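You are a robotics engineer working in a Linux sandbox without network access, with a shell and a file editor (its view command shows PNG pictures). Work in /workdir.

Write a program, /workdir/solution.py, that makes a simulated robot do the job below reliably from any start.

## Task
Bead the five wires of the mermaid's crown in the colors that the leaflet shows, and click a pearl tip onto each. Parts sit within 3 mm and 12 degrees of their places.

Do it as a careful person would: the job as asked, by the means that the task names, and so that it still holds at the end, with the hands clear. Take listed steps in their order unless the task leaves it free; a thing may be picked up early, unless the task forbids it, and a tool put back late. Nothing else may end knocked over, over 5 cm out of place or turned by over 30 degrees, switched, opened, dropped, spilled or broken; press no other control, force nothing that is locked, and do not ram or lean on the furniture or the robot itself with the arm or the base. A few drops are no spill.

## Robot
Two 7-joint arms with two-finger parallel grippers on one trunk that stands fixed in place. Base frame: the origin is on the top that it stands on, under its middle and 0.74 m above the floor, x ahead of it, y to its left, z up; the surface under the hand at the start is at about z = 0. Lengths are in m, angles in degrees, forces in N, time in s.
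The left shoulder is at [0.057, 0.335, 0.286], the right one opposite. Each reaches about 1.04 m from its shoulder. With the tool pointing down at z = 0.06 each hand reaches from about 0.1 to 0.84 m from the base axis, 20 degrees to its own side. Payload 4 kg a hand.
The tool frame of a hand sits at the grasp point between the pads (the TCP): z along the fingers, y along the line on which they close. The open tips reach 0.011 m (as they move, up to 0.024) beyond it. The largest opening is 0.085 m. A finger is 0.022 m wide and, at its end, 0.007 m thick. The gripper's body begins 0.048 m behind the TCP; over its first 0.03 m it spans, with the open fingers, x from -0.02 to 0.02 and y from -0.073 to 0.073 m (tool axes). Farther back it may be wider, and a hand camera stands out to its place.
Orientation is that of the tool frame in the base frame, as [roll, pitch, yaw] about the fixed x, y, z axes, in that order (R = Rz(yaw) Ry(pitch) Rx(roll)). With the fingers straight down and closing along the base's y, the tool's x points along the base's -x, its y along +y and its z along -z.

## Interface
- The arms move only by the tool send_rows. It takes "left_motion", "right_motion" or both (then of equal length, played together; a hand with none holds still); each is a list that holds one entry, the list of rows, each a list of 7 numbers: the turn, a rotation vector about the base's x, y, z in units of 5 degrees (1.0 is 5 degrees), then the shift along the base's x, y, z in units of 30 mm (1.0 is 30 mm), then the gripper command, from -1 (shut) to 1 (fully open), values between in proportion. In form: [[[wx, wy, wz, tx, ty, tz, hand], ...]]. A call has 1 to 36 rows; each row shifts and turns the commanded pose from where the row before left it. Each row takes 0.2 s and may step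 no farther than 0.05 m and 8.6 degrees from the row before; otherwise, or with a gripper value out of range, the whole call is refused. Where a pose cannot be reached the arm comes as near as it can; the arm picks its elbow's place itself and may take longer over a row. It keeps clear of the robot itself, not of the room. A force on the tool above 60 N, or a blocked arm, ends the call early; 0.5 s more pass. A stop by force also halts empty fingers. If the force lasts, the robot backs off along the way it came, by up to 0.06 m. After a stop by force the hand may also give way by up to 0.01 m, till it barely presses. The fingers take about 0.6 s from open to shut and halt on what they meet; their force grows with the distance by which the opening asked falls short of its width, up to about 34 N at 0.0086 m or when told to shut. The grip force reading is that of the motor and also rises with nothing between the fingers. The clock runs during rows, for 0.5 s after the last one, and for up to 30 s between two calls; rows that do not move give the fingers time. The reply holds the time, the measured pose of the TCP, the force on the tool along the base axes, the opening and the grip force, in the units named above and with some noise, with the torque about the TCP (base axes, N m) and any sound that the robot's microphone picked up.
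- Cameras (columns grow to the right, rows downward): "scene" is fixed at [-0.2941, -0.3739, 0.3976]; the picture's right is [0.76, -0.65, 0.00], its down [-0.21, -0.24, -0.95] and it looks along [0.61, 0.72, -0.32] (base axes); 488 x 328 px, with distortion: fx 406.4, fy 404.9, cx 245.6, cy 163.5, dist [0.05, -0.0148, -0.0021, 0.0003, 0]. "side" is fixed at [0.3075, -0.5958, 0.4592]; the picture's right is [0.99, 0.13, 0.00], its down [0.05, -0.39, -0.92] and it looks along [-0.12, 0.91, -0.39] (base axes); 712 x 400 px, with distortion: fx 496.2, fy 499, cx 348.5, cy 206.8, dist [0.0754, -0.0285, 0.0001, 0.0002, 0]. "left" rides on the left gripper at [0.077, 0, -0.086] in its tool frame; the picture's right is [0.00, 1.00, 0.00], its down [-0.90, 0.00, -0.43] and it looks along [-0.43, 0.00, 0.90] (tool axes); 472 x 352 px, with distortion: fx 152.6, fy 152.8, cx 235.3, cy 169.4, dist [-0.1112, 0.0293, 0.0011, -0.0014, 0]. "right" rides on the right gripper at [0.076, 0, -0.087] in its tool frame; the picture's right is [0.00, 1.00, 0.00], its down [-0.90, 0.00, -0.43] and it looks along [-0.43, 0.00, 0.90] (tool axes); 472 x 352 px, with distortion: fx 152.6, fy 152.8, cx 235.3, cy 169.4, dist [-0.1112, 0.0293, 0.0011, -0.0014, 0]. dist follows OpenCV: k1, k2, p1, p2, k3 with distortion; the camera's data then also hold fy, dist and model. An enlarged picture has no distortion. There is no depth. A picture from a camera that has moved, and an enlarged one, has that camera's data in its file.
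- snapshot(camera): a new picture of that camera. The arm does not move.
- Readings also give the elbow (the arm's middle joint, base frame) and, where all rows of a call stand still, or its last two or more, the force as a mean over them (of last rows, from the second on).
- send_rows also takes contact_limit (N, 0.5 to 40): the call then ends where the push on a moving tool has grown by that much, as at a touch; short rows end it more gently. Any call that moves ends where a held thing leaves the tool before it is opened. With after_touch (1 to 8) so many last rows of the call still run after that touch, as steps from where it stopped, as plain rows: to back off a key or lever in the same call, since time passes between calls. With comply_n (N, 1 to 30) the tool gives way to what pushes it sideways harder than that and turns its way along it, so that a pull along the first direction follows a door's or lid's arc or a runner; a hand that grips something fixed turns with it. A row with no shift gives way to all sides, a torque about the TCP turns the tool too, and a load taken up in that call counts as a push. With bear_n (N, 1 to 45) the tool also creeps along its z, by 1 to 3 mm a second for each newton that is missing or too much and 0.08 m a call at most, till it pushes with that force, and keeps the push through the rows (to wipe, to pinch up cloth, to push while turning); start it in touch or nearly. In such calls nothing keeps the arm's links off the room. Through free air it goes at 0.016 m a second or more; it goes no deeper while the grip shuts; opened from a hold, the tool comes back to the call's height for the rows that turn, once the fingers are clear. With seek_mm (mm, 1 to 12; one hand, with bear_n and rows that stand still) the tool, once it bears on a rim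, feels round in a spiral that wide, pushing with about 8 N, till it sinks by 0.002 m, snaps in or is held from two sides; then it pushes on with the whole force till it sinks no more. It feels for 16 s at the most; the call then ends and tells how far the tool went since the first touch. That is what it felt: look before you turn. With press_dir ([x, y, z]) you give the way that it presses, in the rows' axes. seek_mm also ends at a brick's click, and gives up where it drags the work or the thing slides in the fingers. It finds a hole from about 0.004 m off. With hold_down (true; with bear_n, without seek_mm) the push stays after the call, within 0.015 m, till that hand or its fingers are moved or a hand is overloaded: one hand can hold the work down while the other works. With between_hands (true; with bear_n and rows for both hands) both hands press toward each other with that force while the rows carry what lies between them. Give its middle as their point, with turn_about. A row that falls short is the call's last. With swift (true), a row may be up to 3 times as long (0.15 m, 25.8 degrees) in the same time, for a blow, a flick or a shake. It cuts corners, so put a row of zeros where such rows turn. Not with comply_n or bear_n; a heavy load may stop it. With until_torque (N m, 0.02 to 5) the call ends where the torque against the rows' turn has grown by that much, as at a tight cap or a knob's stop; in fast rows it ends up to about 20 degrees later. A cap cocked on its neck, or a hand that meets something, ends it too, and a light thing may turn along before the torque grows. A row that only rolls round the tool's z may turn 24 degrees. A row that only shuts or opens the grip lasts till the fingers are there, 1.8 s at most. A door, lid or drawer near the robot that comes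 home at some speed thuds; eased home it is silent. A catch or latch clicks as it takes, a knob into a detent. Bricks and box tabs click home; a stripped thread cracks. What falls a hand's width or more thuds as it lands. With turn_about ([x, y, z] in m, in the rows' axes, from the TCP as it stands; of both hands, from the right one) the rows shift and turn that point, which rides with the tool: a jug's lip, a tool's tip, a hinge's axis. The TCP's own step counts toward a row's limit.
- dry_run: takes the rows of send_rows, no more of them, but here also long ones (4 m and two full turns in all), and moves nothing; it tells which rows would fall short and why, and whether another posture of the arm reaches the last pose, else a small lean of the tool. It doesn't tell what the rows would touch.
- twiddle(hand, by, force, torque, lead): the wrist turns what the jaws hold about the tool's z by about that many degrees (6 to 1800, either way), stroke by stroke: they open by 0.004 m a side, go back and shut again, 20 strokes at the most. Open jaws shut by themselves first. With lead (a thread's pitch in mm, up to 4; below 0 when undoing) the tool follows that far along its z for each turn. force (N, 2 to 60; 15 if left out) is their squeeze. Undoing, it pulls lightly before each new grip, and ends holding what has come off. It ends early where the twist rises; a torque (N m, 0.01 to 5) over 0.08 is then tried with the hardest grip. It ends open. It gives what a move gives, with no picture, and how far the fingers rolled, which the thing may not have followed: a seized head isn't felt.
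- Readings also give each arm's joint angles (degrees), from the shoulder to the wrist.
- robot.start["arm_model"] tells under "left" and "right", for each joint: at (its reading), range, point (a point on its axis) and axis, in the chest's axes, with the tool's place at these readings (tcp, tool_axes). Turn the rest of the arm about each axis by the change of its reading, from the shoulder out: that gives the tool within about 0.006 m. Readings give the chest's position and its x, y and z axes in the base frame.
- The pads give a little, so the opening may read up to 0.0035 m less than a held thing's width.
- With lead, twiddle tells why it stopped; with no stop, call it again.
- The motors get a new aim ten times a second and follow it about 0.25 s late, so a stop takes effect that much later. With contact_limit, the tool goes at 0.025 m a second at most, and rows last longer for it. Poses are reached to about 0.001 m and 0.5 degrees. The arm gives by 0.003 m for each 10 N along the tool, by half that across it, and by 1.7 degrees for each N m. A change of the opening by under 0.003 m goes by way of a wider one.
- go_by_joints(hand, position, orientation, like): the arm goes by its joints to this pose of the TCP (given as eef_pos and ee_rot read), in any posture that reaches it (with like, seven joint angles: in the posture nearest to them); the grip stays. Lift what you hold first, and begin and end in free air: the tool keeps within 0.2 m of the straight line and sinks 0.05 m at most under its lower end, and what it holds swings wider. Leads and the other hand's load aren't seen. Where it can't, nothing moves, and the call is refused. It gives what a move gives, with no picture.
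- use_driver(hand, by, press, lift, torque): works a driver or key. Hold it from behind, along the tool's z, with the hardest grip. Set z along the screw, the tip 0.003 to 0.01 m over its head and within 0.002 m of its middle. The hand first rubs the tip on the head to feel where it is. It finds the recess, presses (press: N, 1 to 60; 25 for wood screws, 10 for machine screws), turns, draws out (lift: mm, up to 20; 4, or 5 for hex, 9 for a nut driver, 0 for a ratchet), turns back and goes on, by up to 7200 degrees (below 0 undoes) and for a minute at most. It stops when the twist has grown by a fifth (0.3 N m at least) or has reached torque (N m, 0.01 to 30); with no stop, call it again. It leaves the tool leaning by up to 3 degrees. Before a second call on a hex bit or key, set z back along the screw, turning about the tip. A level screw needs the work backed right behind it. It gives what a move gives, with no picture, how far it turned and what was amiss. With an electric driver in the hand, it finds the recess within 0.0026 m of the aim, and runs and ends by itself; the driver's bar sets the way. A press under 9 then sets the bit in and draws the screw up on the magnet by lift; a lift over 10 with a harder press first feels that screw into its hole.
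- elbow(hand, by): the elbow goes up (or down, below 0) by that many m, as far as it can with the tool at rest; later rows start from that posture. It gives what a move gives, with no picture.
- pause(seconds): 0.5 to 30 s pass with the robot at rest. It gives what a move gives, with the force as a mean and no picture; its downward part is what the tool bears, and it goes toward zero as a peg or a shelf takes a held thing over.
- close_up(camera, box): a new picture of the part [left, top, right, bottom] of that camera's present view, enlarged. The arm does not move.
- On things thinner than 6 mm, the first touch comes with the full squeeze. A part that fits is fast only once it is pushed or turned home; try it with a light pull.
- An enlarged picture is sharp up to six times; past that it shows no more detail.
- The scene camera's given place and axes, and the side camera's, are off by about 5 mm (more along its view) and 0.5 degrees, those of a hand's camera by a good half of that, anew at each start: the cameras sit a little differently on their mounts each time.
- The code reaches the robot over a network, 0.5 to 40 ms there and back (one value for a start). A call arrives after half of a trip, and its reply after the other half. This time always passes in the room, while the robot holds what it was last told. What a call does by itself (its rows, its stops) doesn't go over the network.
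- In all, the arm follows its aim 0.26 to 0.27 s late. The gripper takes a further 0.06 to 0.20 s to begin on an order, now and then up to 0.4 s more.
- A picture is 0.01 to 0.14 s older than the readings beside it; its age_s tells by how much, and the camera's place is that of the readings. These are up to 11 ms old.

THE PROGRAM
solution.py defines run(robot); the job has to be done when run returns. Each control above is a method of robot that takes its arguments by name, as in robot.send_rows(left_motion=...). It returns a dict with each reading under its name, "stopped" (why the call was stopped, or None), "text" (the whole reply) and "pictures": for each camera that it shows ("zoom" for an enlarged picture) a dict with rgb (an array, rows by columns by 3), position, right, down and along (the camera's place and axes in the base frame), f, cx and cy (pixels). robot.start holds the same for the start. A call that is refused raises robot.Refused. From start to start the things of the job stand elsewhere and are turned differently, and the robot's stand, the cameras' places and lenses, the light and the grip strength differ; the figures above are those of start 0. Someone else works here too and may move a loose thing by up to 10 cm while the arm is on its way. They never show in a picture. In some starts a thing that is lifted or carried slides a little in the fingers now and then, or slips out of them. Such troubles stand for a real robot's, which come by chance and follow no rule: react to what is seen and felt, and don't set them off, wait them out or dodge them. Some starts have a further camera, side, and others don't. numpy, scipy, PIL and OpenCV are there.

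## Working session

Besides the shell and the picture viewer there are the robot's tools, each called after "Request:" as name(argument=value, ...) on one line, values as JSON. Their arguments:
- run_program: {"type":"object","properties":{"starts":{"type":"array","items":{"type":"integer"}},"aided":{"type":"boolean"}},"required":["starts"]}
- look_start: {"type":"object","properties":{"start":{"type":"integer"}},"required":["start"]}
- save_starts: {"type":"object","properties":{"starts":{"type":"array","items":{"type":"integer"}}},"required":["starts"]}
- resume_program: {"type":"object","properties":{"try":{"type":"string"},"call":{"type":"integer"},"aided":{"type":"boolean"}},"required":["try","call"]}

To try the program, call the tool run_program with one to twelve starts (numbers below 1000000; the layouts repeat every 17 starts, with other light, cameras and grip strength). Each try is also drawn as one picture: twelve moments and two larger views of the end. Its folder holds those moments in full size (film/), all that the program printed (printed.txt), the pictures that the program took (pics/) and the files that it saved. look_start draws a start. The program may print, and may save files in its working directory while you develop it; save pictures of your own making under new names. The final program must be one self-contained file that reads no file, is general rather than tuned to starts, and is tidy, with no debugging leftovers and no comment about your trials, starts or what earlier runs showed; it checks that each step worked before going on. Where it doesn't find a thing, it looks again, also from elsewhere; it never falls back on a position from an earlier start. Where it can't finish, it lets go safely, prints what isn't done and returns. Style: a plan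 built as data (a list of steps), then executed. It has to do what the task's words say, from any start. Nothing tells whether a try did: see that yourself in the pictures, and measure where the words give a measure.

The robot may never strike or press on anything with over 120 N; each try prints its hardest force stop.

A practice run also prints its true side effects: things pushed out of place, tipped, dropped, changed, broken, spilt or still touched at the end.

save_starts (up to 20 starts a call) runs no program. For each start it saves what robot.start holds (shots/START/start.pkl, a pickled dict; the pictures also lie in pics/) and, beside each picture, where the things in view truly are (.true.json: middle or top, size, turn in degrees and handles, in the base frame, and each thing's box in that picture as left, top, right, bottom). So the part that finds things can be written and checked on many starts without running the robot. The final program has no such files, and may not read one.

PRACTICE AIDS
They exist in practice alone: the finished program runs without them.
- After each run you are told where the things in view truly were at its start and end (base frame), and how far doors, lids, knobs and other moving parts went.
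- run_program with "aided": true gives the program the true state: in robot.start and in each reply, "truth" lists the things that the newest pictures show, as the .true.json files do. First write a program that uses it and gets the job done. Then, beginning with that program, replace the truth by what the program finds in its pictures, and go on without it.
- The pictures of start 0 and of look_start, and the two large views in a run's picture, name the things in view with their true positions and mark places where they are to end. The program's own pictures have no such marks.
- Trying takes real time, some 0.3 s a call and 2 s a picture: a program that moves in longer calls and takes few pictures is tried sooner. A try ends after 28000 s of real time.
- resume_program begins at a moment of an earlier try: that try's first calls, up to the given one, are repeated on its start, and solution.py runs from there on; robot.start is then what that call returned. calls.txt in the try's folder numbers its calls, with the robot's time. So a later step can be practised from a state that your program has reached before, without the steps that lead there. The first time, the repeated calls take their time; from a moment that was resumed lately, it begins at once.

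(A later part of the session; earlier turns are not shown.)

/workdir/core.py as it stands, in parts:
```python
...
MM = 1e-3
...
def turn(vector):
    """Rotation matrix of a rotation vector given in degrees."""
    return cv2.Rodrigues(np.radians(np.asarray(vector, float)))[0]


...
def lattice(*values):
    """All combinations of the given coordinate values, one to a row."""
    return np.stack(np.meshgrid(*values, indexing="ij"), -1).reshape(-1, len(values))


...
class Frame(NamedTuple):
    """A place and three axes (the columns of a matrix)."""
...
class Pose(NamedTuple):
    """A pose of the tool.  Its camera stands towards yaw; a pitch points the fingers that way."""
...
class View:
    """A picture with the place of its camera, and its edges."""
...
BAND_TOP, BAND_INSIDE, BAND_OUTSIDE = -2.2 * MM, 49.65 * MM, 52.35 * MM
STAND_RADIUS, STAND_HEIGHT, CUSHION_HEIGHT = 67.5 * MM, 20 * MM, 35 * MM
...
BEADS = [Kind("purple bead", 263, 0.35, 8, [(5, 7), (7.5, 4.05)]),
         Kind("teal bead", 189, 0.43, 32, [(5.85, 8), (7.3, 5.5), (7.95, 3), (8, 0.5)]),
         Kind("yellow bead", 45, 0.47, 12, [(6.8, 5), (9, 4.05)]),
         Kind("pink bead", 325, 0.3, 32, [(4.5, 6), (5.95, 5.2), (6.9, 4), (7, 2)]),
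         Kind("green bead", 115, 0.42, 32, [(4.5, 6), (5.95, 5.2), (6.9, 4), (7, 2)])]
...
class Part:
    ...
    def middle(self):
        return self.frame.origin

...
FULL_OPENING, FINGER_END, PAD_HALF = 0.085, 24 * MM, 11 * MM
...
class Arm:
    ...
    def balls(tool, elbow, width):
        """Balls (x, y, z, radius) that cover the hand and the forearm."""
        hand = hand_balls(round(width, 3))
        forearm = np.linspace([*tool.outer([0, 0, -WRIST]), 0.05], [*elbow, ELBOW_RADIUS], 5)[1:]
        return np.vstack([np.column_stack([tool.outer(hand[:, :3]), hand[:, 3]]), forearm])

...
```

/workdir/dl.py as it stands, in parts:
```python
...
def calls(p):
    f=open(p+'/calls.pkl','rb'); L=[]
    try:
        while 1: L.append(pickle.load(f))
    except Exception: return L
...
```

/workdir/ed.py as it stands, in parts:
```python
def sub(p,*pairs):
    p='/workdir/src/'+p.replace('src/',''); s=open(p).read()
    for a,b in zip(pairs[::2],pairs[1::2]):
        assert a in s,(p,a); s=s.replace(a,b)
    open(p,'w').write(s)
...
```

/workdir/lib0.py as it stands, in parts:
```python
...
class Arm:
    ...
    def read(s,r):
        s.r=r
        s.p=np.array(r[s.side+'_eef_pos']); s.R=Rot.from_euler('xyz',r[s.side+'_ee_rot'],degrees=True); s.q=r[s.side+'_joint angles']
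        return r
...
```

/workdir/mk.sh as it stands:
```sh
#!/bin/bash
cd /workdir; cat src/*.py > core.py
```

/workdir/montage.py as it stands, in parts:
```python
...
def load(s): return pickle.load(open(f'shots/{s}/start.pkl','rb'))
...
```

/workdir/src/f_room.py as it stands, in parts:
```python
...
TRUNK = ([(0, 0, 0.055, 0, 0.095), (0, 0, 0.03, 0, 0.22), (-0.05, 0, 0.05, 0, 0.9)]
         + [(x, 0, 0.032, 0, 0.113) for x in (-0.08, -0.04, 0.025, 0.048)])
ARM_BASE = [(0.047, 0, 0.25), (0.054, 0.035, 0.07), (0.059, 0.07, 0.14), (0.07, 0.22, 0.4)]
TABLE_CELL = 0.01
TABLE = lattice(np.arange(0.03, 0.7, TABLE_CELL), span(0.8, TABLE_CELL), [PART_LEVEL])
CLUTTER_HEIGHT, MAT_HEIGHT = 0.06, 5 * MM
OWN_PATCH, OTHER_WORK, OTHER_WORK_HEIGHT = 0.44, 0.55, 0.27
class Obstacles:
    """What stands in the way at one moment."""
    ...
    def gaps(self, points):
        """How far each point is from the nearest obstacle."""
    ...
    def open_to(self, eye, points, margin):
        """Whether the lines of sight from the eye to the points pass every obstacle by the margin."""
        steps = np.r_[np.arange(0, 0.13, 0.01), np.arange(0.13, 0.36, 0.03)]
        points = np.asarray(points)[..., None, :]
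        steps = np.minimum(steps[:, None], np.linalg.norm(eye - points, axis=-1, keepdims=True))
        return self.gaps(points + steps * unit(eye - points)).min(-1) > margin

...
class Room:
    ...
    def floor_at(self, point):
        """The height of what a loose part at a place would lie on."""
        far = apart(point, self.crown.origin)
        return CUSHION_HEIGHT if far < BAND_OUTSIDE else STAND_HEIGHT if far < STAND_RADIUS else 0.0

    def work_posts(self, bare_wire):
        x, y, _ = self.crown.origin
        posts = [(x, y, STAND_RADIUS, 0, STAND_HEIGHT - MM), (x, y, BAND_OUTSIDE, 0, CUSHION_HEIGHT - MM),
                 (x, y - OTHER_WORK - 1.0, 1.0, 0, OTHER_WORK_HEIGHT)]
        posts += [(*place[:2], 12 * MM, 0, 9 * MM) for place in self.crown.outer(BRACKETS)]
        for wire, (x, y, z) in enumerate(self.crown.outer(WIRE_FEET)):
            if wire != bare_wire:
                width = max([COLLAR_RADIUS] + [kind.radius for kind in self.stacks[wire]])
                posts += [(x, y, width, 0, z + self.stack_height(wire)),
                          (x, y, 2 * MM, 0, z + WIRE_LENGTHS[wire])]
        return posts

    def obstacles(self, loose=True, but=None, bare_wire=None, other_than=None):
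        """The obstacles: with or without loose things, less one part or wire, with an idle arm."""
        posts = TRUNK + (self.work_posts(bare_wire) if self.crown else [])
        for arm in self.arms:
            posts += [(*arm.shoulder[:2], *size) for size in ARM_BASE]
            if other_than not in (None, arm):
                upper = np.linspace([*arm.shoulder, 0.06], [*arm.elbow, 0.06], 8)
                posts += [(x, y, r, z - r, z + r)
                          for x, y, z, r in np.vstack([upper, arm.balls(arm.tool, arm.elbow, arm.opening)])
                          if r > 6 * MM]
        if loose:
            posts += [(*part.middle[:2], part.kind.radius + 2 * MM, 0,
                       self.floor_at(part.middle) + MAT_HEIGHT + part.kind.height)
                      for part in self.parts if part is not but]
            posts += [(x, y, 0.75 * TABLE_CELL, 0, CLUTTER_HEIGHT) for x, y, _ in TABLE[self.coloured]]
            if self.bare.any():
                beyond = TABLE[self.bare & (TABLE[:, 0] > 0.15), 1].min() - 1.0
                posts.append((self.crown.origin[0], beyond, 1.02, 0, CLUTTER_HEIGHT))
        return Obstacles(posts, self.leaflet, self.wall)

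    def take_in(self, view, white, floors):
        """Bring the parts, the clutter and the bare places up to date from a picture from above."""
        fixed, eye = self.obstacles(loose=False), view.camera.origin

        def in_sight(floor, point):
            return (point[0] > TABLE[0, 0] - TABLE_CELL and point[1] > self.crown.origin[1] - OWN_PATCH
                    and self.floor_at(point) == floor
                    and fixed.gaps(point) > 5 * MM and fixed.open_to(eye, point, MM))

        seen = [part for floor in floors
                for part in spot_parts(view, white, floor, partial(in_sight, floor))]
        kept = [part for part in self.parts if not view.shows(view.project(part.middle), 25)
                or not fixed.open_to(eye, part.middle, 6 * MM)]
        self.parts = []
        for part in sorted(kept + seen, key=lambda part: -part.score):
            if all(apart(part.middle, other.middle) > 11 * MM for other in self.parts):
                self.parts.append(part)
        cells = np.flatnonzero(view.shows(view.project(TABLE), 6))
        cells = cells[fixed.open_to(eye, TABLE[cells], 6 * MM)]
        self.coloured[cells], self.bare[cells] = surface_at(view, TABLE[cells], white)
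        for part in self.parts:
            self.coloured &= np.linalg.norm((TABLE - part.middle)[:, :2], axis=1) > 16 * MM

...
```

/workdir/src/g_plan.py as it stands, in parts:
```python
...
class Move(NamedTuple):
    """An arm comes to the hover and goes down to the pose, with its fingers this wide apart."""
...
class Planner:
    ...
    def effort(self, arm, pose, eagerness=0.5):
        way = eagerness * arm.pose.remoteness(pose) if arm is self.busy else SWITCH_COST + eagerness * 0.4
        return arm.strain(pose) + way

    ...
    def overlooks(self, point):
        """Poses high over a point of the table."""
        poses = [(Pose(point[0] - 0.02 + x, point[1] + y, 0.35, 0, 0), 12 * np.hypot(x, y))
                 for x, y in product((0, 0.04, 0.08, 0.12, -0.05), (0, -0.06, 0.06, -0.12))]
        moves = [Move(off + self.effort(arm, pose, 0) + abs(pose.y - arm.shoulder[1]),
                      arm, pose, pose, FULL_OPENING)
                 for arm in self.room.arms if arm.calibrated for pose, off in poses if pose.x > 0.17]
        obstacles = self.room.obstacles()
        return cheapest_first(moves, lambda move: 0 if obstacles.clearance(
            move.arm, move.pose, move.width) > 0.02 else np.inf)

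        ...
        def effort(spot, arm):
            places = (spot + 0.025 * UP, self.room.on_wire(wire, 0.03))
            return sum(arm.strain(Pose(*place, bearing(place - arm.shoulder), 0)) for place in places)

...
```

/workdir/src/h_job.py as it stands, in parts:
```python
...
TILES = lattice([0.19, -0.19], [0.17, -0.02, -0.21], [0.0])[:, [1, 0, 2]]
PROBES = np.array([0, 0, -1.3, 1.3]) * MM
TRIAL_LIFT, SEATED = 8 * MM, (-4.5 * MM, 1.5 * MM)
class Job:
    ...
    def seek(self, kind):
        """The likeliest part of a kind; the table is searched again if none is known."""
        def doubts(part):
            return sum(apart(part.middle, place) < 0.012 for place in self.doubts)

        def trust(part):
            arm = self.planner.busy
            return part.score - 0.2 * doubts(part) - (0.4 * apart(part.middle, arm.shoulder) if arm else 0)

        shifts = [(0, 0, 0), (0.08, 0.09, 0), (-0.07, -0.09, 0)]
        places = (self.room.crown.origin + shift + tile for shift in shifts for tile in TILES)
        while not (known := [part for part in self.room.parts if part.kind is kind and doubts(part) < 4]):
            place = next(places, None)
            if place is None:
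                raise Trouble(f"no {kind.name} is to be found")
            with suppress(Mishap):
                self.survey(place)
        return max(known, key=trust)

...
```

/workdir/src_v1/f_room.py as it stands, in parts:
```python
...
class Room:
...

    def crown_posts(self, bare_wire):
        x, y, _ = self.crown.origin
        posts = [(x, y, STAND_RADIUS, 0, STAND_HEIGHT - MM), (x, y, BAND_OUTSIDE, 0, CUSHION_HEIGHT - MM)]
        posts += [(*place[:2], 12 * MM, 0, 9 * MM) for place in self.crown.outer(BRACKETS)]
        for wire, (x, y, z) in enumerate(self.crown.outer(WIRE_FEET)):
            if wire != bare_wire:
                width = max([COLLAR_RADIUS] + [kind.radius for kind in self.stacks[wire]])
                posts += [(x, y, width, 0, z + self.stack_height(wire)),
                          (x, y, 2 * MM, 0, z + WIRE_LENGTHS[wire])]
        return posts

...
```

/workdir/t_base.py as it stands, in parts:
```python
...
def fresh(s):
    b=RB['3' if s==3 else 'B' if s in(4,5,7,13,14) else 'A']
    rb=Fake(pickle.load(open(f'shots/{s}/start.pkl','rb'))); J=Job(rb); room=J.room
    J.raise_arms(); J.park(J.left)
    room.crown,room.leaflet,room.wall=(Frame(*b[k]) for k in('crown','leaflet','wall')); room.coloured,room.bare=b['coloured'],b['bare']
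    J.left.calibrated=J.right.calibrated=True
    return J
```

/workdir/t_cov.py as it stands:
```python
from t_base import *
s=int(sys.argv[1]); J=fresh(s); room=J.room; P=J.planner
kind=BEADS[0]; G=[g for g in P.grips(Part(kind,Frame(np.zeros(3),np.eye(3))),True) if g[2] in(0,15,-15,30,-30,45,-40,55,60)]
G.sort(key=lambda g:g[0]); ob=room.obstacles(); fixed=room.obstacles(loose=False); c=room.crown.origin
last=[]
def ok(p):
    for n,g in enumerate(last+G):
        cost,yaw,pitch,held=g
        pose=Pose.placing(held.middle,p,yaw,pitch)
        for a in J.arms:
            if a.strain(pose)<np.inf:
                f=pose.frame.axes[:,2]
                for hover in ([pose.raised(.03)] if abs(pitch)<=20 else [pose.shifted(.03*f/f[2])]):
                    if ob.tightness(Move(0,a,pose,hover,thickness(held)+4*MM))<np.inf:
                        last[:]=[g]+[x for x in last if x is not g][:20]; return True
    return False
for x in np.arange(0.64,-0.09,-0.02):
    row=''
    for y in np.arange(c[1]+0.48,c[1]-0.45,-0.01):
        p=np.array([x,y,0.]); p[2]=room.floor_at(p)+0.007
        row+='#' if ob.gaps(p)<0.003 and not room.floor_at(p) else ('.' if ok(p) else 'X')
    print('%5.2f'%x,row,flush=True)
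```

View /tmp/m.png

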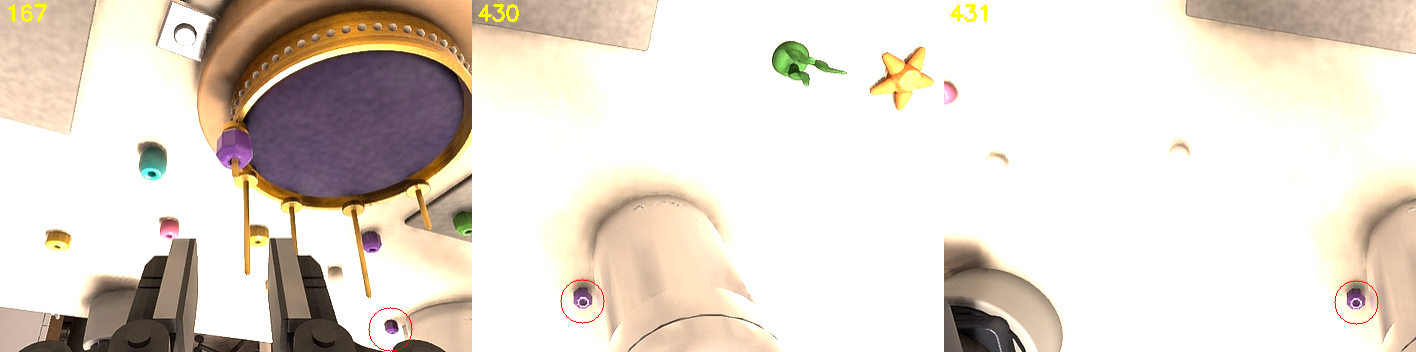

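```bash
cd /workdir && python - <<'E'
from ed import sub
f='src/f_room.py'
sub(f,'''ARM_BASE = [(0.047, 0, 0.25), (0.054, 0.035, 0.07), (0.059, 0.07, 0.14), (0.07, 0.22, 0.4)]
TABLE_CELL = 0.01
''','''ARM_BASE = (0.047, 0, 0.33)
ARM_BASE_BERTH = [(0.054, 0.035, 0.07), (0.059, 0.07, 0.14), (0.07, 0.22, 0.4)]
TABLE_CELL, TABLE_BACK = 0.01, -0.07
''')
sub(f,'''    def work_posts(self, bare_wire):
        x, y, _ = self.crown.origin
        posts = [(x, y, STAND_RADIUS, 0, STAND_HEIGHT - MM), (x, y, BAND_OUTSIDE, 0, CUSHION_HEIGHT - MM),
                 (x, y - OTHER_WORK - 1.0, 1.0, 0, OTHER_WORK_HEIGHT)]
''','''    def crown_posts(self, bare_wire):
        x, y, _ = self.crown.origin
        posts = [(x, y, STAND_RADIUS, 0, STAND_HEIGHT - MM), (x, y, BAND_OUTSIDE, 0, CUSHION_HEIGHT - MM)]
''')
s=open(f).read()
a=s.index('    def obstacles(self, loose=True'); b=s.index('    def take_in(')
s=s[:a]+'''    def fixed_posts(self, bare_wire=None):
        bases = [(*arm.shoulder[:2], *ARM_BASE) for arm in self.arms]
        return TRUNK + bases + (self.crown_posts(bare_wire) if self.crown else [])

    def obstacles(self, but=None, bare_wire=None, other_than=None):
        """All that a hand keeps clear of, less one part or wire, and with an idle arm if asked."""
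        posts = self.fixed_posts(bare_wire)
        for arm in self.arms:
            posts += [(*arm.shoulder[:2], *size) for size in ARM_BASE_BERTH]
            if other_than not in (None, arm):
                upper = np.linspace([*arm.shoulder, 0.06], [*arm.elbow, 0.06], 8)
                posts += [(x, y, r, z - r, z + r)
                          for x, y, z, r in np.vstack([upper, arm.balls(arm.tool, arm.elbow, arm.opening)])
                          if r > 6 * MM]
        posts += [(*part.middle[:2], part.kind.radius + 2 * MM, 0,
                   self.floor_at(part.middle) + MAT_HEIGHT + part.kind.height)
                  for part in self.parts if part is not but]
        posts += [(x, y, 0.75 * TABLE_CELL, 0, CLUTTER_HEIGHT) for x, y, _ in TABLE[self.coloured]]
        if self.crown:
            x, y, _ = self.crown.origin
            posts.append((x, y - OTHER_WORK - 1.0, 1.0, 0, OTHER_WORK_HEIGHT))
            if self.bare.any():
                unseen = TABLE[self.bare & (TABLE[:, 0] > 0.15), 1].min()
                posts.append((x, unseen - 1.0, 1.02, 0, CLUTTER_HEIGHT))
        return Obstacles(posts, self.leaflet, self.wall)

'''+s[b:]
open(f,'w').write(s)
sub(f,'fixed, eye = self.obstacles(loose=False), view.camera.origin','fixed, eye = Obstacles(self.fixed_posts(), self.leaflet, self.wall), view.camera.origin')
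sub(f,'''            return (point[0] > TABLE[0, 0] - TABLE_CELL and point[1] > self.crown.origin[1] - OWN_PATCH
                    and self.floor_at(point) == floor
                    and fixed.gaps(point) > 5 * MM and fixed.open_to(eye, point, MM))
''','''            return (point[0] > TABLE_BACK and point[1] > self.crown.origin[1] - OWN_PATCH
                    and self.floor_at(point) == floor
                    and fixed.gaps(point) > 4 * MM and fixed.open_to(eye, point, MM))
''')
f='src/g_plan.py'
sub(f,'''        """Poses high over a point of the table."""
        poses = [(Pose(point[0] - 0.02 + x, point[1] + y, 0.35, 0, 0), 12 * np.hypot(x, y))
                 for x, y in product((0, 0.04, 0.08, 0.12, -0.05), (0, -0.06, 0.06, -0.12))]
        moves = [Move(off + self.effort(arm, pose, 0) + abs(pose.y - arm.shoulder[1]),
                      arm, pose, pose, FULL_OPENING)
                 for arm in self.room.arms if arm.calibrated for pose, off in poses if pose.x > 0.17]
''','''        """Poses high over a point of the table, or in front of it where the robot is in the way."""
        poses = [(Pose(max(point[0] - 0.02, 0.175) + x, point[1] + y, 0.35, 0, 0), 12 * np.hypot(x, y))
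                 for x, y in product((0, 0.04, 0.08, 0.12, -0.05), (0, -0.06, 0.06, -0.12))]
        moves = [Move(off + self.effort(arm, pose, 0) + abs(pose.y - arm.shoulder[1]),
                      arm, pose, pose, FULL_OPENING)
                 for arm in self.room.arms if arm.calibrated for pose, off in poses if pose.x > 0.17]
''')
f='src/h_job.py'
sub(f,'''        shifts = [(0, 0, 0), (0.08, 0.09, 0), (-0.07, -0.09, 0)]
        places = (self.room.crown.origin + shift + tile for shift in shifts for tile in TILES)
''','''        places = (self.room.crown.origin + shift + tile for shift, tile in product(SEARCH_SHIFTS, TILES))
''')
sub(f,'''PROBES = ''','''SEARCH_SHIFTS = [(0, 0, 0), *lattice([-0.09, 0.08], [0.09, -0.09], [0.0])]
PROBES = ''')
E
./mk.sh; python lint.py; sed -i 's/ fixed=room.obstacles(loose=False);//' t_cov.py; cat > t_one.py <<'E'
from t_base import *
J=fresh(4); room=J.room; room.crown=Frame(np.array([.3263,-.0673,.04]),turn([0,0,171]))
f=open('/workdir/runs/029_start208/calls.pkl','rb'); i=-1
room.stacks=[[BEADS[0]],[BEADS[1],BEADS[2],BEADS[0]],[BEADS[2],BEADS[1],BEADS[2]],[BEADS[1],BEADS[2]],[BEADS[0]]]
try:
    while i<480:
        n,k,r=pickle.load(f); i+=1
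        if i>403 and n=='close_up':
            v=View(r['pictures']['zoom'])
            if v.camera.origin[2]>.4 and v.camera.origin[0]<.3:
                room.parts=[]; room.take_in(v,getattr(J,k['camera']).white,[0.0]); print(i,np.round(v.camera.origin,2),[(p.kind.name[:2],*np.round(p.middle[:2],3).tolist(),round(float(p.score),2)) for p in room.parts])
except EOFError: pass
E
python t_one.py
```

```text
unused run 1960
414 [0.25 0.12 0.44] [('pi', 0.18, -0.001, 0.8), ('pe', 0.133, -0.025, 0.59)]
415 [0.25 0.12 0.44] [('pe', 0.212, 0.267, 0.49)]
430 [ 0.25 -0.26  0.43] [('pu', 0.031, -0.276, 0.71)]
431 [ 0.25 -0.26  0.43] [('pu', 0.031, -0.276, 0.7), ('pe', 0.139, -0.155, 0.6), ('pe', 0.132, -0.03, 0.46)]
444 [0.3  0.21 0.44] [('pi', 0.182, 0.0, 0.73), ('pe', 0.134, -0.024, 0.54)]
445 [0.3  0.21 0.44] [('pe', 0.213, 0.266, 0.63)]
458 [ 0.26 -0.17  0.44] [('gr', 0.25, -0.197, 0.76), ('pe', 0.139, -0.155, 0.64)]
459 [ 0.26 -0.17  0.44] [('pi', 0.179, -0.007, 0.87), ('gr', 0.25, -0.197, 0.73), ('pe', 0.139, -0.155, 0.59), ('pe', 0.132, -0.03, 0.55)]
466 [0.29 0.03 0.44] [('pi', 0.18, -0.005, 0.86), ('pe', 0.14, -0.155, 0.6), ('gr', 0.251, -0.196, 0.56)]
467 [0.29 0.03 0.44] [('pi', 0.18, -0.005, 0.86), ('pe', 0.213, 0.263, 0.63)]
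474 [ 0.29 -0.35  0.44] []
475 [ 0.29 -0.35  0.44] [('gr', 0.249, -0.196, 0.67), ('pe', 0.139, -0.156, 0.42)]
```

```bash
cd /workdir && ls && ls src && wc -l src/*.py && ./mk.sh && python lint.py
```

```text
core.py
dev.py
dl.py
e1.py
e2.py
ed.py
eng0.py
exp.py
final_v2.py
fitcrown.py
fitparts.py
lib0.py
lint.py
m2.py
mk.sh
mkdev.sh
mont.py
montage.py
pics
replay.py
runs
seg.sh
shots
solution.py
spy.py
spy_plain.py
src
src_v1
start0
t1.py
t10.py
t11.py
t12.py
t2.py
t3.py
t4.py
t5.py
t6.py
t7.py
t8.py
t9.py
t_a.py
t_base.py
t_cov.py
t_dbg.py
t_det.py
t_det2.py
t_drop.py
t_dry.py
t_ex.py
t_ex2.py
t_held.py
t_hv.py
t_leaf.py
t_leaf2.py
t_lf.py
t_lift.py
t_log.py
t_mh.py
t_mh2.py
t_mh3.py
t_miss.py
t_mp.py
t_mp2.py
t_mp3.py
t_mp4.py
t_mp5.py
t_mp6.py
t_one.py
t_pe.py
t_pe2.py
t_plan.py
t_plan2.py
t_plan3.py
t_plan4.py
t_ref.py
t_see.py
truth.py
v
a_head.py
b_vision.py
c_crown.py
d_things.py
e_arm.py
f_room.py
g_plan.py
h_job.py
i_run.py
  122 src/a_head.py
  167 src/b_vision.py
   99 src/c_crown.py
  301 src/d_things.py
  299 src/e_arm.py
  233 src/f_room.py
  240 src/g_plan.py
  443 src/h_job.py
   61 src/i_run.py
 1965 total
unused run 1960
```

```bash
cd /workdir && cat src/a_head.py src/b_vision.py src/c_crown.py
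```

```text
"""Bead the mermaid's crown as its leaflet shows and click a pearl tip onto each wire.

Everything is measured with the hand cameras, by fitting the outlines of known shapes to
enlarged pictures.  Lengths are in metres and angles in degrees.
"""
from contextlib import suppress
from copy import copy
from dataclasses import dataclass, replace
from functools import lru_cache, partial
from heapq import heapify, heappop, heappush, merge
from itertools import chain, islice, product
from math import atan2, cos, degrees, hypot, radians, sin
from typing import NamedTuple

import cv2
import numpy as np
from scipy.spatial.transform import Rotation

cv2.setNumThreads(1)
MM = 1e-3
UP = np.array([0.0, 0.0, 1.0])


# ---------------------------------------------------------------- geometry

def turn(vector):
    """Rotation matrix of a rotation vector given in degrees."""
    return cv2.Rodrigues(np.radians(np.asarray(vector, float)))[0]


def heading(angle):
    """Level unit vectors that point at the given angles."""
    angle = np.radians(angle)
    return np.stack([np.cos(angle), np.sin(angle), np.zeros_like(angle)], -1)


def bearing(vector):
    return degrees(atan2(vector[1], vector[0]))


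def wrap(angle):
    return (angle + 180) % 360 - 180


def unit(vector):
    return vector / np.linalg.norm(vector, axis=-1, keepdims=True)


def apart(a, b):
    """Level distance between two points."""
    return hypot(a[0] - b[0], a[1] - b[1])


def lattice(*values):
    """All combinations of the given coordinate values, one to a row."""
    return np.stack(np.meshgrid(*values, indexing="ij"), -1).reshape(-1, len(values))


def span(reach, step):
    return np.arange(-round(reach / step), round(reach / step) + 1) * step


class Frame(NamedTuple):
    """A place and three axes (the columns of a matrix)."""
    origin: np.ndarray
    axes: np.ndarray

    def outer(self, points):
        return self.origin + np.asarray(points) @ self.axes.T

    def inner(self, points):
        return (np.asarray(points) - self.origin) @ self.axes

    def carry(self, other):
        return Frame(self.outer(other.origin), self.axes @ other.axes)

    def relative(self, other):
        return Frame(self.inner(other.origin), self.axes.T @ other.axes)

    def nudged(self, change):
        """Shifted along its own axes, tilted about its x and y, then spun about its z."""
        tilt, spin = turn([change[3], change[4], 0]), turn([0, 0, change[5]])
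        return self.carry(Frame(np.asarray(change[:3]), tilt @ spin))


class Pose(NamedTuple):
    """A pose of the tool.  Its camera stands towards yaw; a pitch points the fingers that way."""
    x: float
    y: float
    z: float
    yaw: float
    pitch: float

    @property
    def tcp(self):
        return np.array(self[:3])

    @property
    def frame(self):
        return Frame(self.tcp, tool_axes(self.yaw, self.pitch))

    def shifted(self, by):
        return Pose(*(self.tcp + by), self.yaw, self.pitch)

    def raised(self, by):
        return self._replace(z=self.z + by)

    def remoteness(self, other):
        """A length that tells how much movement lies between two poses."""
        angle = hypot(wrap(self.yaw - other.yaw), self.pitch - other.pitch)
        return hypot(apart(self, other), self.z - other.z) + 2 * MM * angle

    @staticmethod
    def placing(tool_point, point, yaw, pitch):
        """The pose that brings a point of the tool frame to a point of the room."""
        return Pose(*(point - tool_axes(yaw, pitch) @ tool_point), yaw, pitch)


@lru_cache(maxsize=4096)
def tool_axes(yaw, pitch):
    c, s, level, rise = cos(radians(yaw)), sin(radians(yaw)), cos(radians(pitch)), sin(radians(pitch))
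    return np.array([[c * level, s, c * rise], [s * level, -c, s * rise], [rise, 0, -level]])


# ---------------------------------------------------------------- pictures and outline fitting

def camera_frame(picture):
    axes = np.column_stack([picture[name] for name in ("right", "down", "along")])
    return Frame(np.array(picture["position"], float), Rotation.from_matrix(axes).as_matrix())


class View:
    """A picture with the place of its camera, and its edges."""

    def __init__(self, picture, camera=None):
        self.rgb = np.asarray(picture["rgb"])
        self.camera = camera or camera_frame(picture)
        self.focal = np.array([picture["f"], picture.get("fy", picture["f"])])
        self.middle = np.array([picture["cx"], picture["cy"]])
        self.bend = picture.get("dist", (0.0, 0.0))[:2]
        colour = self.rgb.astype(np.float32)
        light = cv2.blur(cv2.blur(colour.mean(2), (61, 61)), (61, 61))
        self.even = cv2.GaussianBlur(colour, (0, 0), 0.9) / (light[..., None] + 25)
        down, right = np.gradient(self.even - cv2.GaussianBlur(self.even, (0, 0), 2.0), axis=(0, 1))
        xx, yy, xy = (cv2.GaussianBlur(t.sum(2), (0, 0), 1.0)
                      for t in (right * right, down * down, right * down))
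        self.grain = np.dstack([xx - yy, 2 * xy]) / (xx + yy + 0.018 ** 2)[..., None]
        self.open = np.pad(np.ones(np.array(light.shape) - 6, np.float32), 3)

    def project(self, points, camera=None):
        seen = (camera or self.camera).inner(points)
        flat = np.clip(seen[..., :2] / np.maximum(seen[..., 2:], 1e-3), -2.5, 2.5)
        if any(self.bend):
            spread = (flat ** 2).sum(-1, keepdims=True)
            flat = flat * np.maximum(1 + self.bend[0] * spread + self.bend[1] * spread ** 2, 0.5)
        return flat * self.focal + self.middle

    def from_mount(self, change):
        """The same view with its camera sitting a little differently."""
        view = copy(self)
        view.camera = self.camera.nudged(change)
        return view

    def point_at(self, pixel, height):
        """Where the ray through a pixel of an enlarged picture meets a level plane."""
        ray = self.camera.axes @ np.append((pixel - self.middle) / self.focal, 1)
        return self.camera.origin + ray * (height - self.camera.origin[2]) / ray[2]

    def shows(self, pixels, margin=3):
        size = np.array(self.rgb.shape[1::-1])
        return ((pixels > margin) & (pixels < size - 1 - margin)).all(-1)

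    @staticmethod
    def sample(image, pixels):
        return cv2.remap(image, pixels.astype(np.float32), None, cv2.INTER_LINEAR)

    def cover(self, balls):
        """Disregard what lies behind some balls (x, y, z, radius)."""
        sizes = self.focal[0] * balls[:, 3] / self.camera.inner(balls[:, :3])[:, 2]
        for (column, row), size in zip(self.project(balls[:, :3]), sizes):
            cv2.circle(self.open, (int(column), int(row)), int(size) + 3, 0, -1)
        self.grain *= self.open[..., None]

    def levelled(self, height, cell):
        """The same picture as if taken straight down, with square cells on a level plane."""
        corners = lattice(*([0, size] for size in self.rgb.shape[1::-1]))
        plan = np.array([self.point_at(corner, height) - self.camera.origin for corner in corners])
        low, high = np.clip(plan.min(0), -0.5, 0.5), np.clip(plan.max(0), -0.5, 0.5)
        xs, ys = np.meshgrid(np.arange(low[0], high[0], cell), np.arange(high[1], low[1], -cell))
        pixels = self.project(self.camera.origin + np.dstack([xs, ys, np.full_like(xs, low[2])]))
        rgb = cv2.remap(self.rgb, pixels.astype(np.float32), None, cv2.INTER_LINEAR,
                        borderMode=cv2.BORDER_REPLICATE)
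        picture = dict(rgb=rgb, f=-low[2] / cell, cx=-low[0] / cell, cy=high[1] / cell)
        return View(picture, Frame(self.camera.origin, tool_axes(0, 0))), self.shows(pixels)

    def normals(self, points, tangents):
        along = self.project(points + 0.1 * MM * unit(tangents)) - self.project(points)
        return unit(along[:, ::-1] * [1, -1] + 1e-12)

    def agreement(self, points, tangents, shifts):
        """For each shift of an outline, how well the picture's edges run along it (-1 to 1)."""
        x, y = self.normals(points, tangents).T
        wanted = np.column_stack([x * x - y * y, 2 * x * y])
        blocks = np.array_split(shifts, 1 + len(shifts) * len(points) // 100000)
        return np.concatenate([
            (self.sample(self.grain, self.project(points + block[:, None])) * wanted).sum(2).mean(1)
            for block in blocks])

    def edges(self, pixels, normals, reach):
        """The edge nearest to each pixel along its normal, and how clear that edge is."""
        steps = np.arange(-reach - 1, reach + 1.01, 0.5)
        line = self.sample(self.even, pixels[:, None] + normals[:, None] * steps[:, None])
        slope, steps = np.linalg.norm(line[:, 2:] - line[:, :-2], axis=2), steps[2:-2]
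        before, here, after = slope[:, :-2], slope[:, 1:-1], slope[:, 2:]
        peaks = (here >= after) & (here > before)
        best = np.argmax(peaks * np.sqrt(here) * np.exp(-(steps / reach) ** 2), 1)
        a, b, c = (side[np.arange(len(best)), best] for side in (before, here, after))
        offset = steps[best] + 0.25 * np.clip((a - c) / np.minimum(a - 2 * b + c, -1e-9), -1, 1)
        clear = peaks.any(1) * self.sample(self.open, pixels[None])[0] * b ** 2 / (b ** 2 + 0.02 ** 2)
        return pixels + normals * offset[:, None], clear


class Fit(NamedTuple):
    frame: Frame
    score: float
    mount_change: np.ndarray


def scan(views, outline, frame, shifts):
    """The shift of a shape that suits the views best, and how well it does."""
    total = 0
    for view in views:
        points, tangents = outline(frame.inner(view.camera.origin))
        total = total + view.agreement(frame.outer(points), tangents @ frame.axes.T, shifts)
    return shifts[np.argmax(total)], total.max() / len(views)


def fit(views, outline, frame, leeway, reaches, shifts=None):
    """Draw a shape's outline onto the edges in the views, starting from a frame.

    The leeway tells how far the shape (six numbers) and the camera's mount (six more, if
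    given) may be off.  Shifts, one for each view, tell where to begin the search in it.
    """
    leeway = np.pad(np.asarray(leeway, float), (0, 12 - len(leeway)))
    free = np.eye(12)[leeway > 0] * leeway
    change = np.zeros(len(free))

    def drawn(view, points, change):
        values = change @ free
        return view.project(frame.nudged(values[:6]).outer(points), view.camera.nudged(values[6:]))

    def misses(marks, change):
        return np.concatenate([((drawn(view, points, change) - found) * normals).sum(1)
                               for view, points, normals, found, _ in marks])

    for reach in reaches:
        marks, now = [], frame.nudged((change @ free)[:6])
        for index, view in enumerate(views):
            points, tangents = outline(now.inner(view.camera.origin))
            normals = view.normals(now.outer(points), tangents @ now.axes.T)
            if shifts is None:
                found, clear = view.edges(drawn(view, points, change), normals, reach)
            else:
                found, clear = view.project(now.outer(points) + shifts[index]), np.ones(len(points))
            marks.append((view, points, normals, found, clear))
        clear = np.concatenate([mark[4] for mark in marks])
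        miss = misses(marks, change)
        slopes = np.column_stack([(misses(marks, change + step) - miss) / 1e-3
                                  for step in 1e-3 * np.eye(len(change))])
        step, doubt = np.zeros(len(change)), (0.3 + 0.2 * reach if shifts is None else 1e3)
        for _ in range(6):
            weighted = slopes.T * clear / (1 + ((miss + slopes @ step) / doubt) ** 2) ** 2
            step = -np.linalg.solve(weighted @ slopes + np.eye(len(step)), weighted @ miss + change)
        change, shifts = change + step, None
    score = np.mean(clear * np.exp(-misses(marks, change) ** 2))
    return Fit(frame.nudged((change @ free)[:6]), float(score), (change @ free)[6:])


def ring(radius, height, angles):
    """Points and tangents on a level circle."""
    return radius * heading(angles) + height * UP, heading(angles + 90)


def line(start, end, count):
    return np.linspace(start, end, count), np.tile(np.subtract(end, start), (count, 1))


def joined(pieces):
    return tuple(np.vstack(column) for column in zip(*pieces))


# ---------------------------------------------------------------- the crown
# Its frame lies in the middle of the band, level with the wires' collars, x to the middle wire.

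COLLAR_HEIGHT, COLLAR_RADIUS = 40 * MM, 5.65 * MM
BAND_TOP, BAND_INSIDE, BAND_OUTSIDE = -2.2 * MM, 49.65 * MM, 52.35 * MM
STAND_RADIUS, STAND_HEIGHT, CUSHION_HEIGHT = 67.5 * MM, 20 * MM, 35 * MM
BRACKETS = np.array([[0, 79, 0], [0, -79, 0]]) * MM
WIRE_FEET = 51.05 * MM * heading(38.0 * np.arange(-2, 3))
WIRE_LENGTHS = np.array([22, 48, 56, 48, 22]) * MM
WIRE_RADIUS, WIRE_END = 1.33 * MM, 8 * MM


def wire_outline(eye, length, stack):
    """A wire that stands at the origin: its collar or its topmost part, and what is bare of it."""
    away, covered = bearing(-eye), sum(kind.height for kind in stack)
    if stack:
        middle = (covered - stack[-1].height / 2) * UP
        points, tangents = stack[-1].outline(eye - middle)
        pieces = [(points[:64:3] + middle, tangents[:64:3])]
    else:
        pieces = [ring(COLLAR_RADIUS, 0, away + np.r_[-100:-25:10, 30:101:10])]
    if covered < length:
        end, across = (length - MM) * UP, heading(away + 90)
        axes = np.array([across, unit(np.cross(end - eye, across)), UP])
        points, tangents = ring(WIRE_RADIUS, 0, np.arange(15, 170, 25.0))
        pieces.append((end + points @ axes, tangents @ axes))
        if hypot(*eye[:2]) > 0.15 * (eye[2] - length):
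            pieces += [line(side + (covered + 3 * MM) * UP, side + end, int((length - covered) / (2 * MM)))
                       for side in (WIRE_RADIUS * across, -WIRE_RADIUS * across)]
    return joined(pieces)


def crown_outline(eye, stacks=((),) * len(WIRE_FEET)):
    pieces = []
    for foot, length, stack in zip(WIRE_FEET, WIRE_LENGTHS, stacks):
        points, tangents = wire_outline(eye - foot, length, stack)
        pieces.append((points + foot, tangents))
    angles = np.arange(0, 360, 3.0)
    points = BAND_INSIDE * heading(angles)
    bare = np.linalg.norm(points[:, None] - WIRE_FEET, axis=2).min(1) > 9 * MM
    facing = ((eye - points) * heading(angles)).sum(1)
    pieces.append(ring(BAND_INSIDE, BAND_TOP, angles[bare & (facing > 5 * MM)]))
    pieces.append(ring(BAND_OUTSIDE, BAND_TOP, angles[bare & (facing < -5 * MM)]))
    return joined(pieces)


def spot_crown(views):
    """Roughly where a warm-coloured ring lies round a dark velvet middle, or None."""
    cell = 4 * MM
    xs, ys = np.arange(0.0, 0.7, cell), np.arange(-0.7, 0.7, cell)
    plane = lattice(xs, ys, [0.025]).reshape(len(xs), len(ys), 3)
    across, along = np.meshgrid(span(0.07, cell), span(0.07, cell))
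    radius = np.hypot(across, along)
    masks = [radius < 0.03] + [(radius > 0.048) & (radius < 0.064) & (a * across > 0) & (b * along > 0)
                               for a, b in product((-1, 1), repeat=2)]
    total = 0
    for view in views:
        red, _, blue = cv2.split(view.sample(view.rgb.astype(np.float32), view.project(plane)))
        warmth = (red - blue) / (red + blue + 10)
        middle, *quarters = (cv2.filter2D(warmth, -1, mask / mask.sum()) for mask in masks)
        total = total + np.maximum(np.sort(quarters, axis=0)[:2].mean(0) - middle, 0) ** 2
    best = np.unravel_index(np.argmax(total), total.shape)
    return plane[best] if total[best] > 0.2 ** 2 else None


def measure_crown(views, near):
    """Fit the crown and the error of the camera's mount to views from several sides."""
    start = np.array([near[0], near[1], COLLAR_HEIGHT])
    coarse, fine = (lattice(span(reach, step), span(reach, step), [0.0])
                    for reach, step in ((20 * MM, 1.5 * MM), (8 * MM, 0.75 * MM)))
    band = Frame(start, np.eye(3))
    middles = [start + scan([view], lambda eye: ring(51 * MM, BAND_TOP, np.arange(0, 360, 5.0)),
                            band, coarse)[0] for view in views]
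    nearby = lattice(span(2 * MM, MM), span(2 * MM, MM), [0.0])
    yaw = max(np.arange(0, 360, 2.0), key=lambda yaw: sum(
        scan([view], crown_outline, Frame(middle, turn([0, 0, yaw])), nearby)[1]
        for view, middle in zip(views[:3], middles)))
    frame = Frame(np.median(middles, axis=0), turn([0, 0, yaw]))
    shifts = [scan([view], crown_outline, frame, fine)[0] for view in views]
    leeway = [0.01, 0.01, MM, 0, 0, 3] + [3 * MM] * 3 + [0.4] * 3
    return fit(views, crown_outline, frame, leeway, (6, 5, 4, 3, 2, 2), shifts)


def track_crown(view, crown, stacks):
    """The crown as it stands now, for it can turn and has some play on its stand."""
    outline = partial(crown_outline, stacks=stacks)
    shifts = lattice(span(1.5 * MM, 0.5 * MM), span(1.5 * MM, 0.5 * MM), [0.0])
    trials = []
    for yaw in span(24, 0.75):
        axes = crown.axes @ turn([0, 0, yaw])
        shift, score = scan([view], outline, Frame(crown.origin, axes), shifts)
        trials.append((score - 0.001 * abs(yaw), Frame(crown.origin + shift, axes)))
    start = max(trials, key=lambda trial: trial[0])[1]
    found = fit([view], outline, start, [MM, MM, 0, 0, 0, 1], (3, 2, 2))
    points = found.frame.outer(outline(found.frame.inner(view.camera.origin))[0])
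    shown = view.sample(view.open, view.project(points)[None]).mean()
    return found._replace(score=found.score / shown if shown > 0.15 else 0.0)
```

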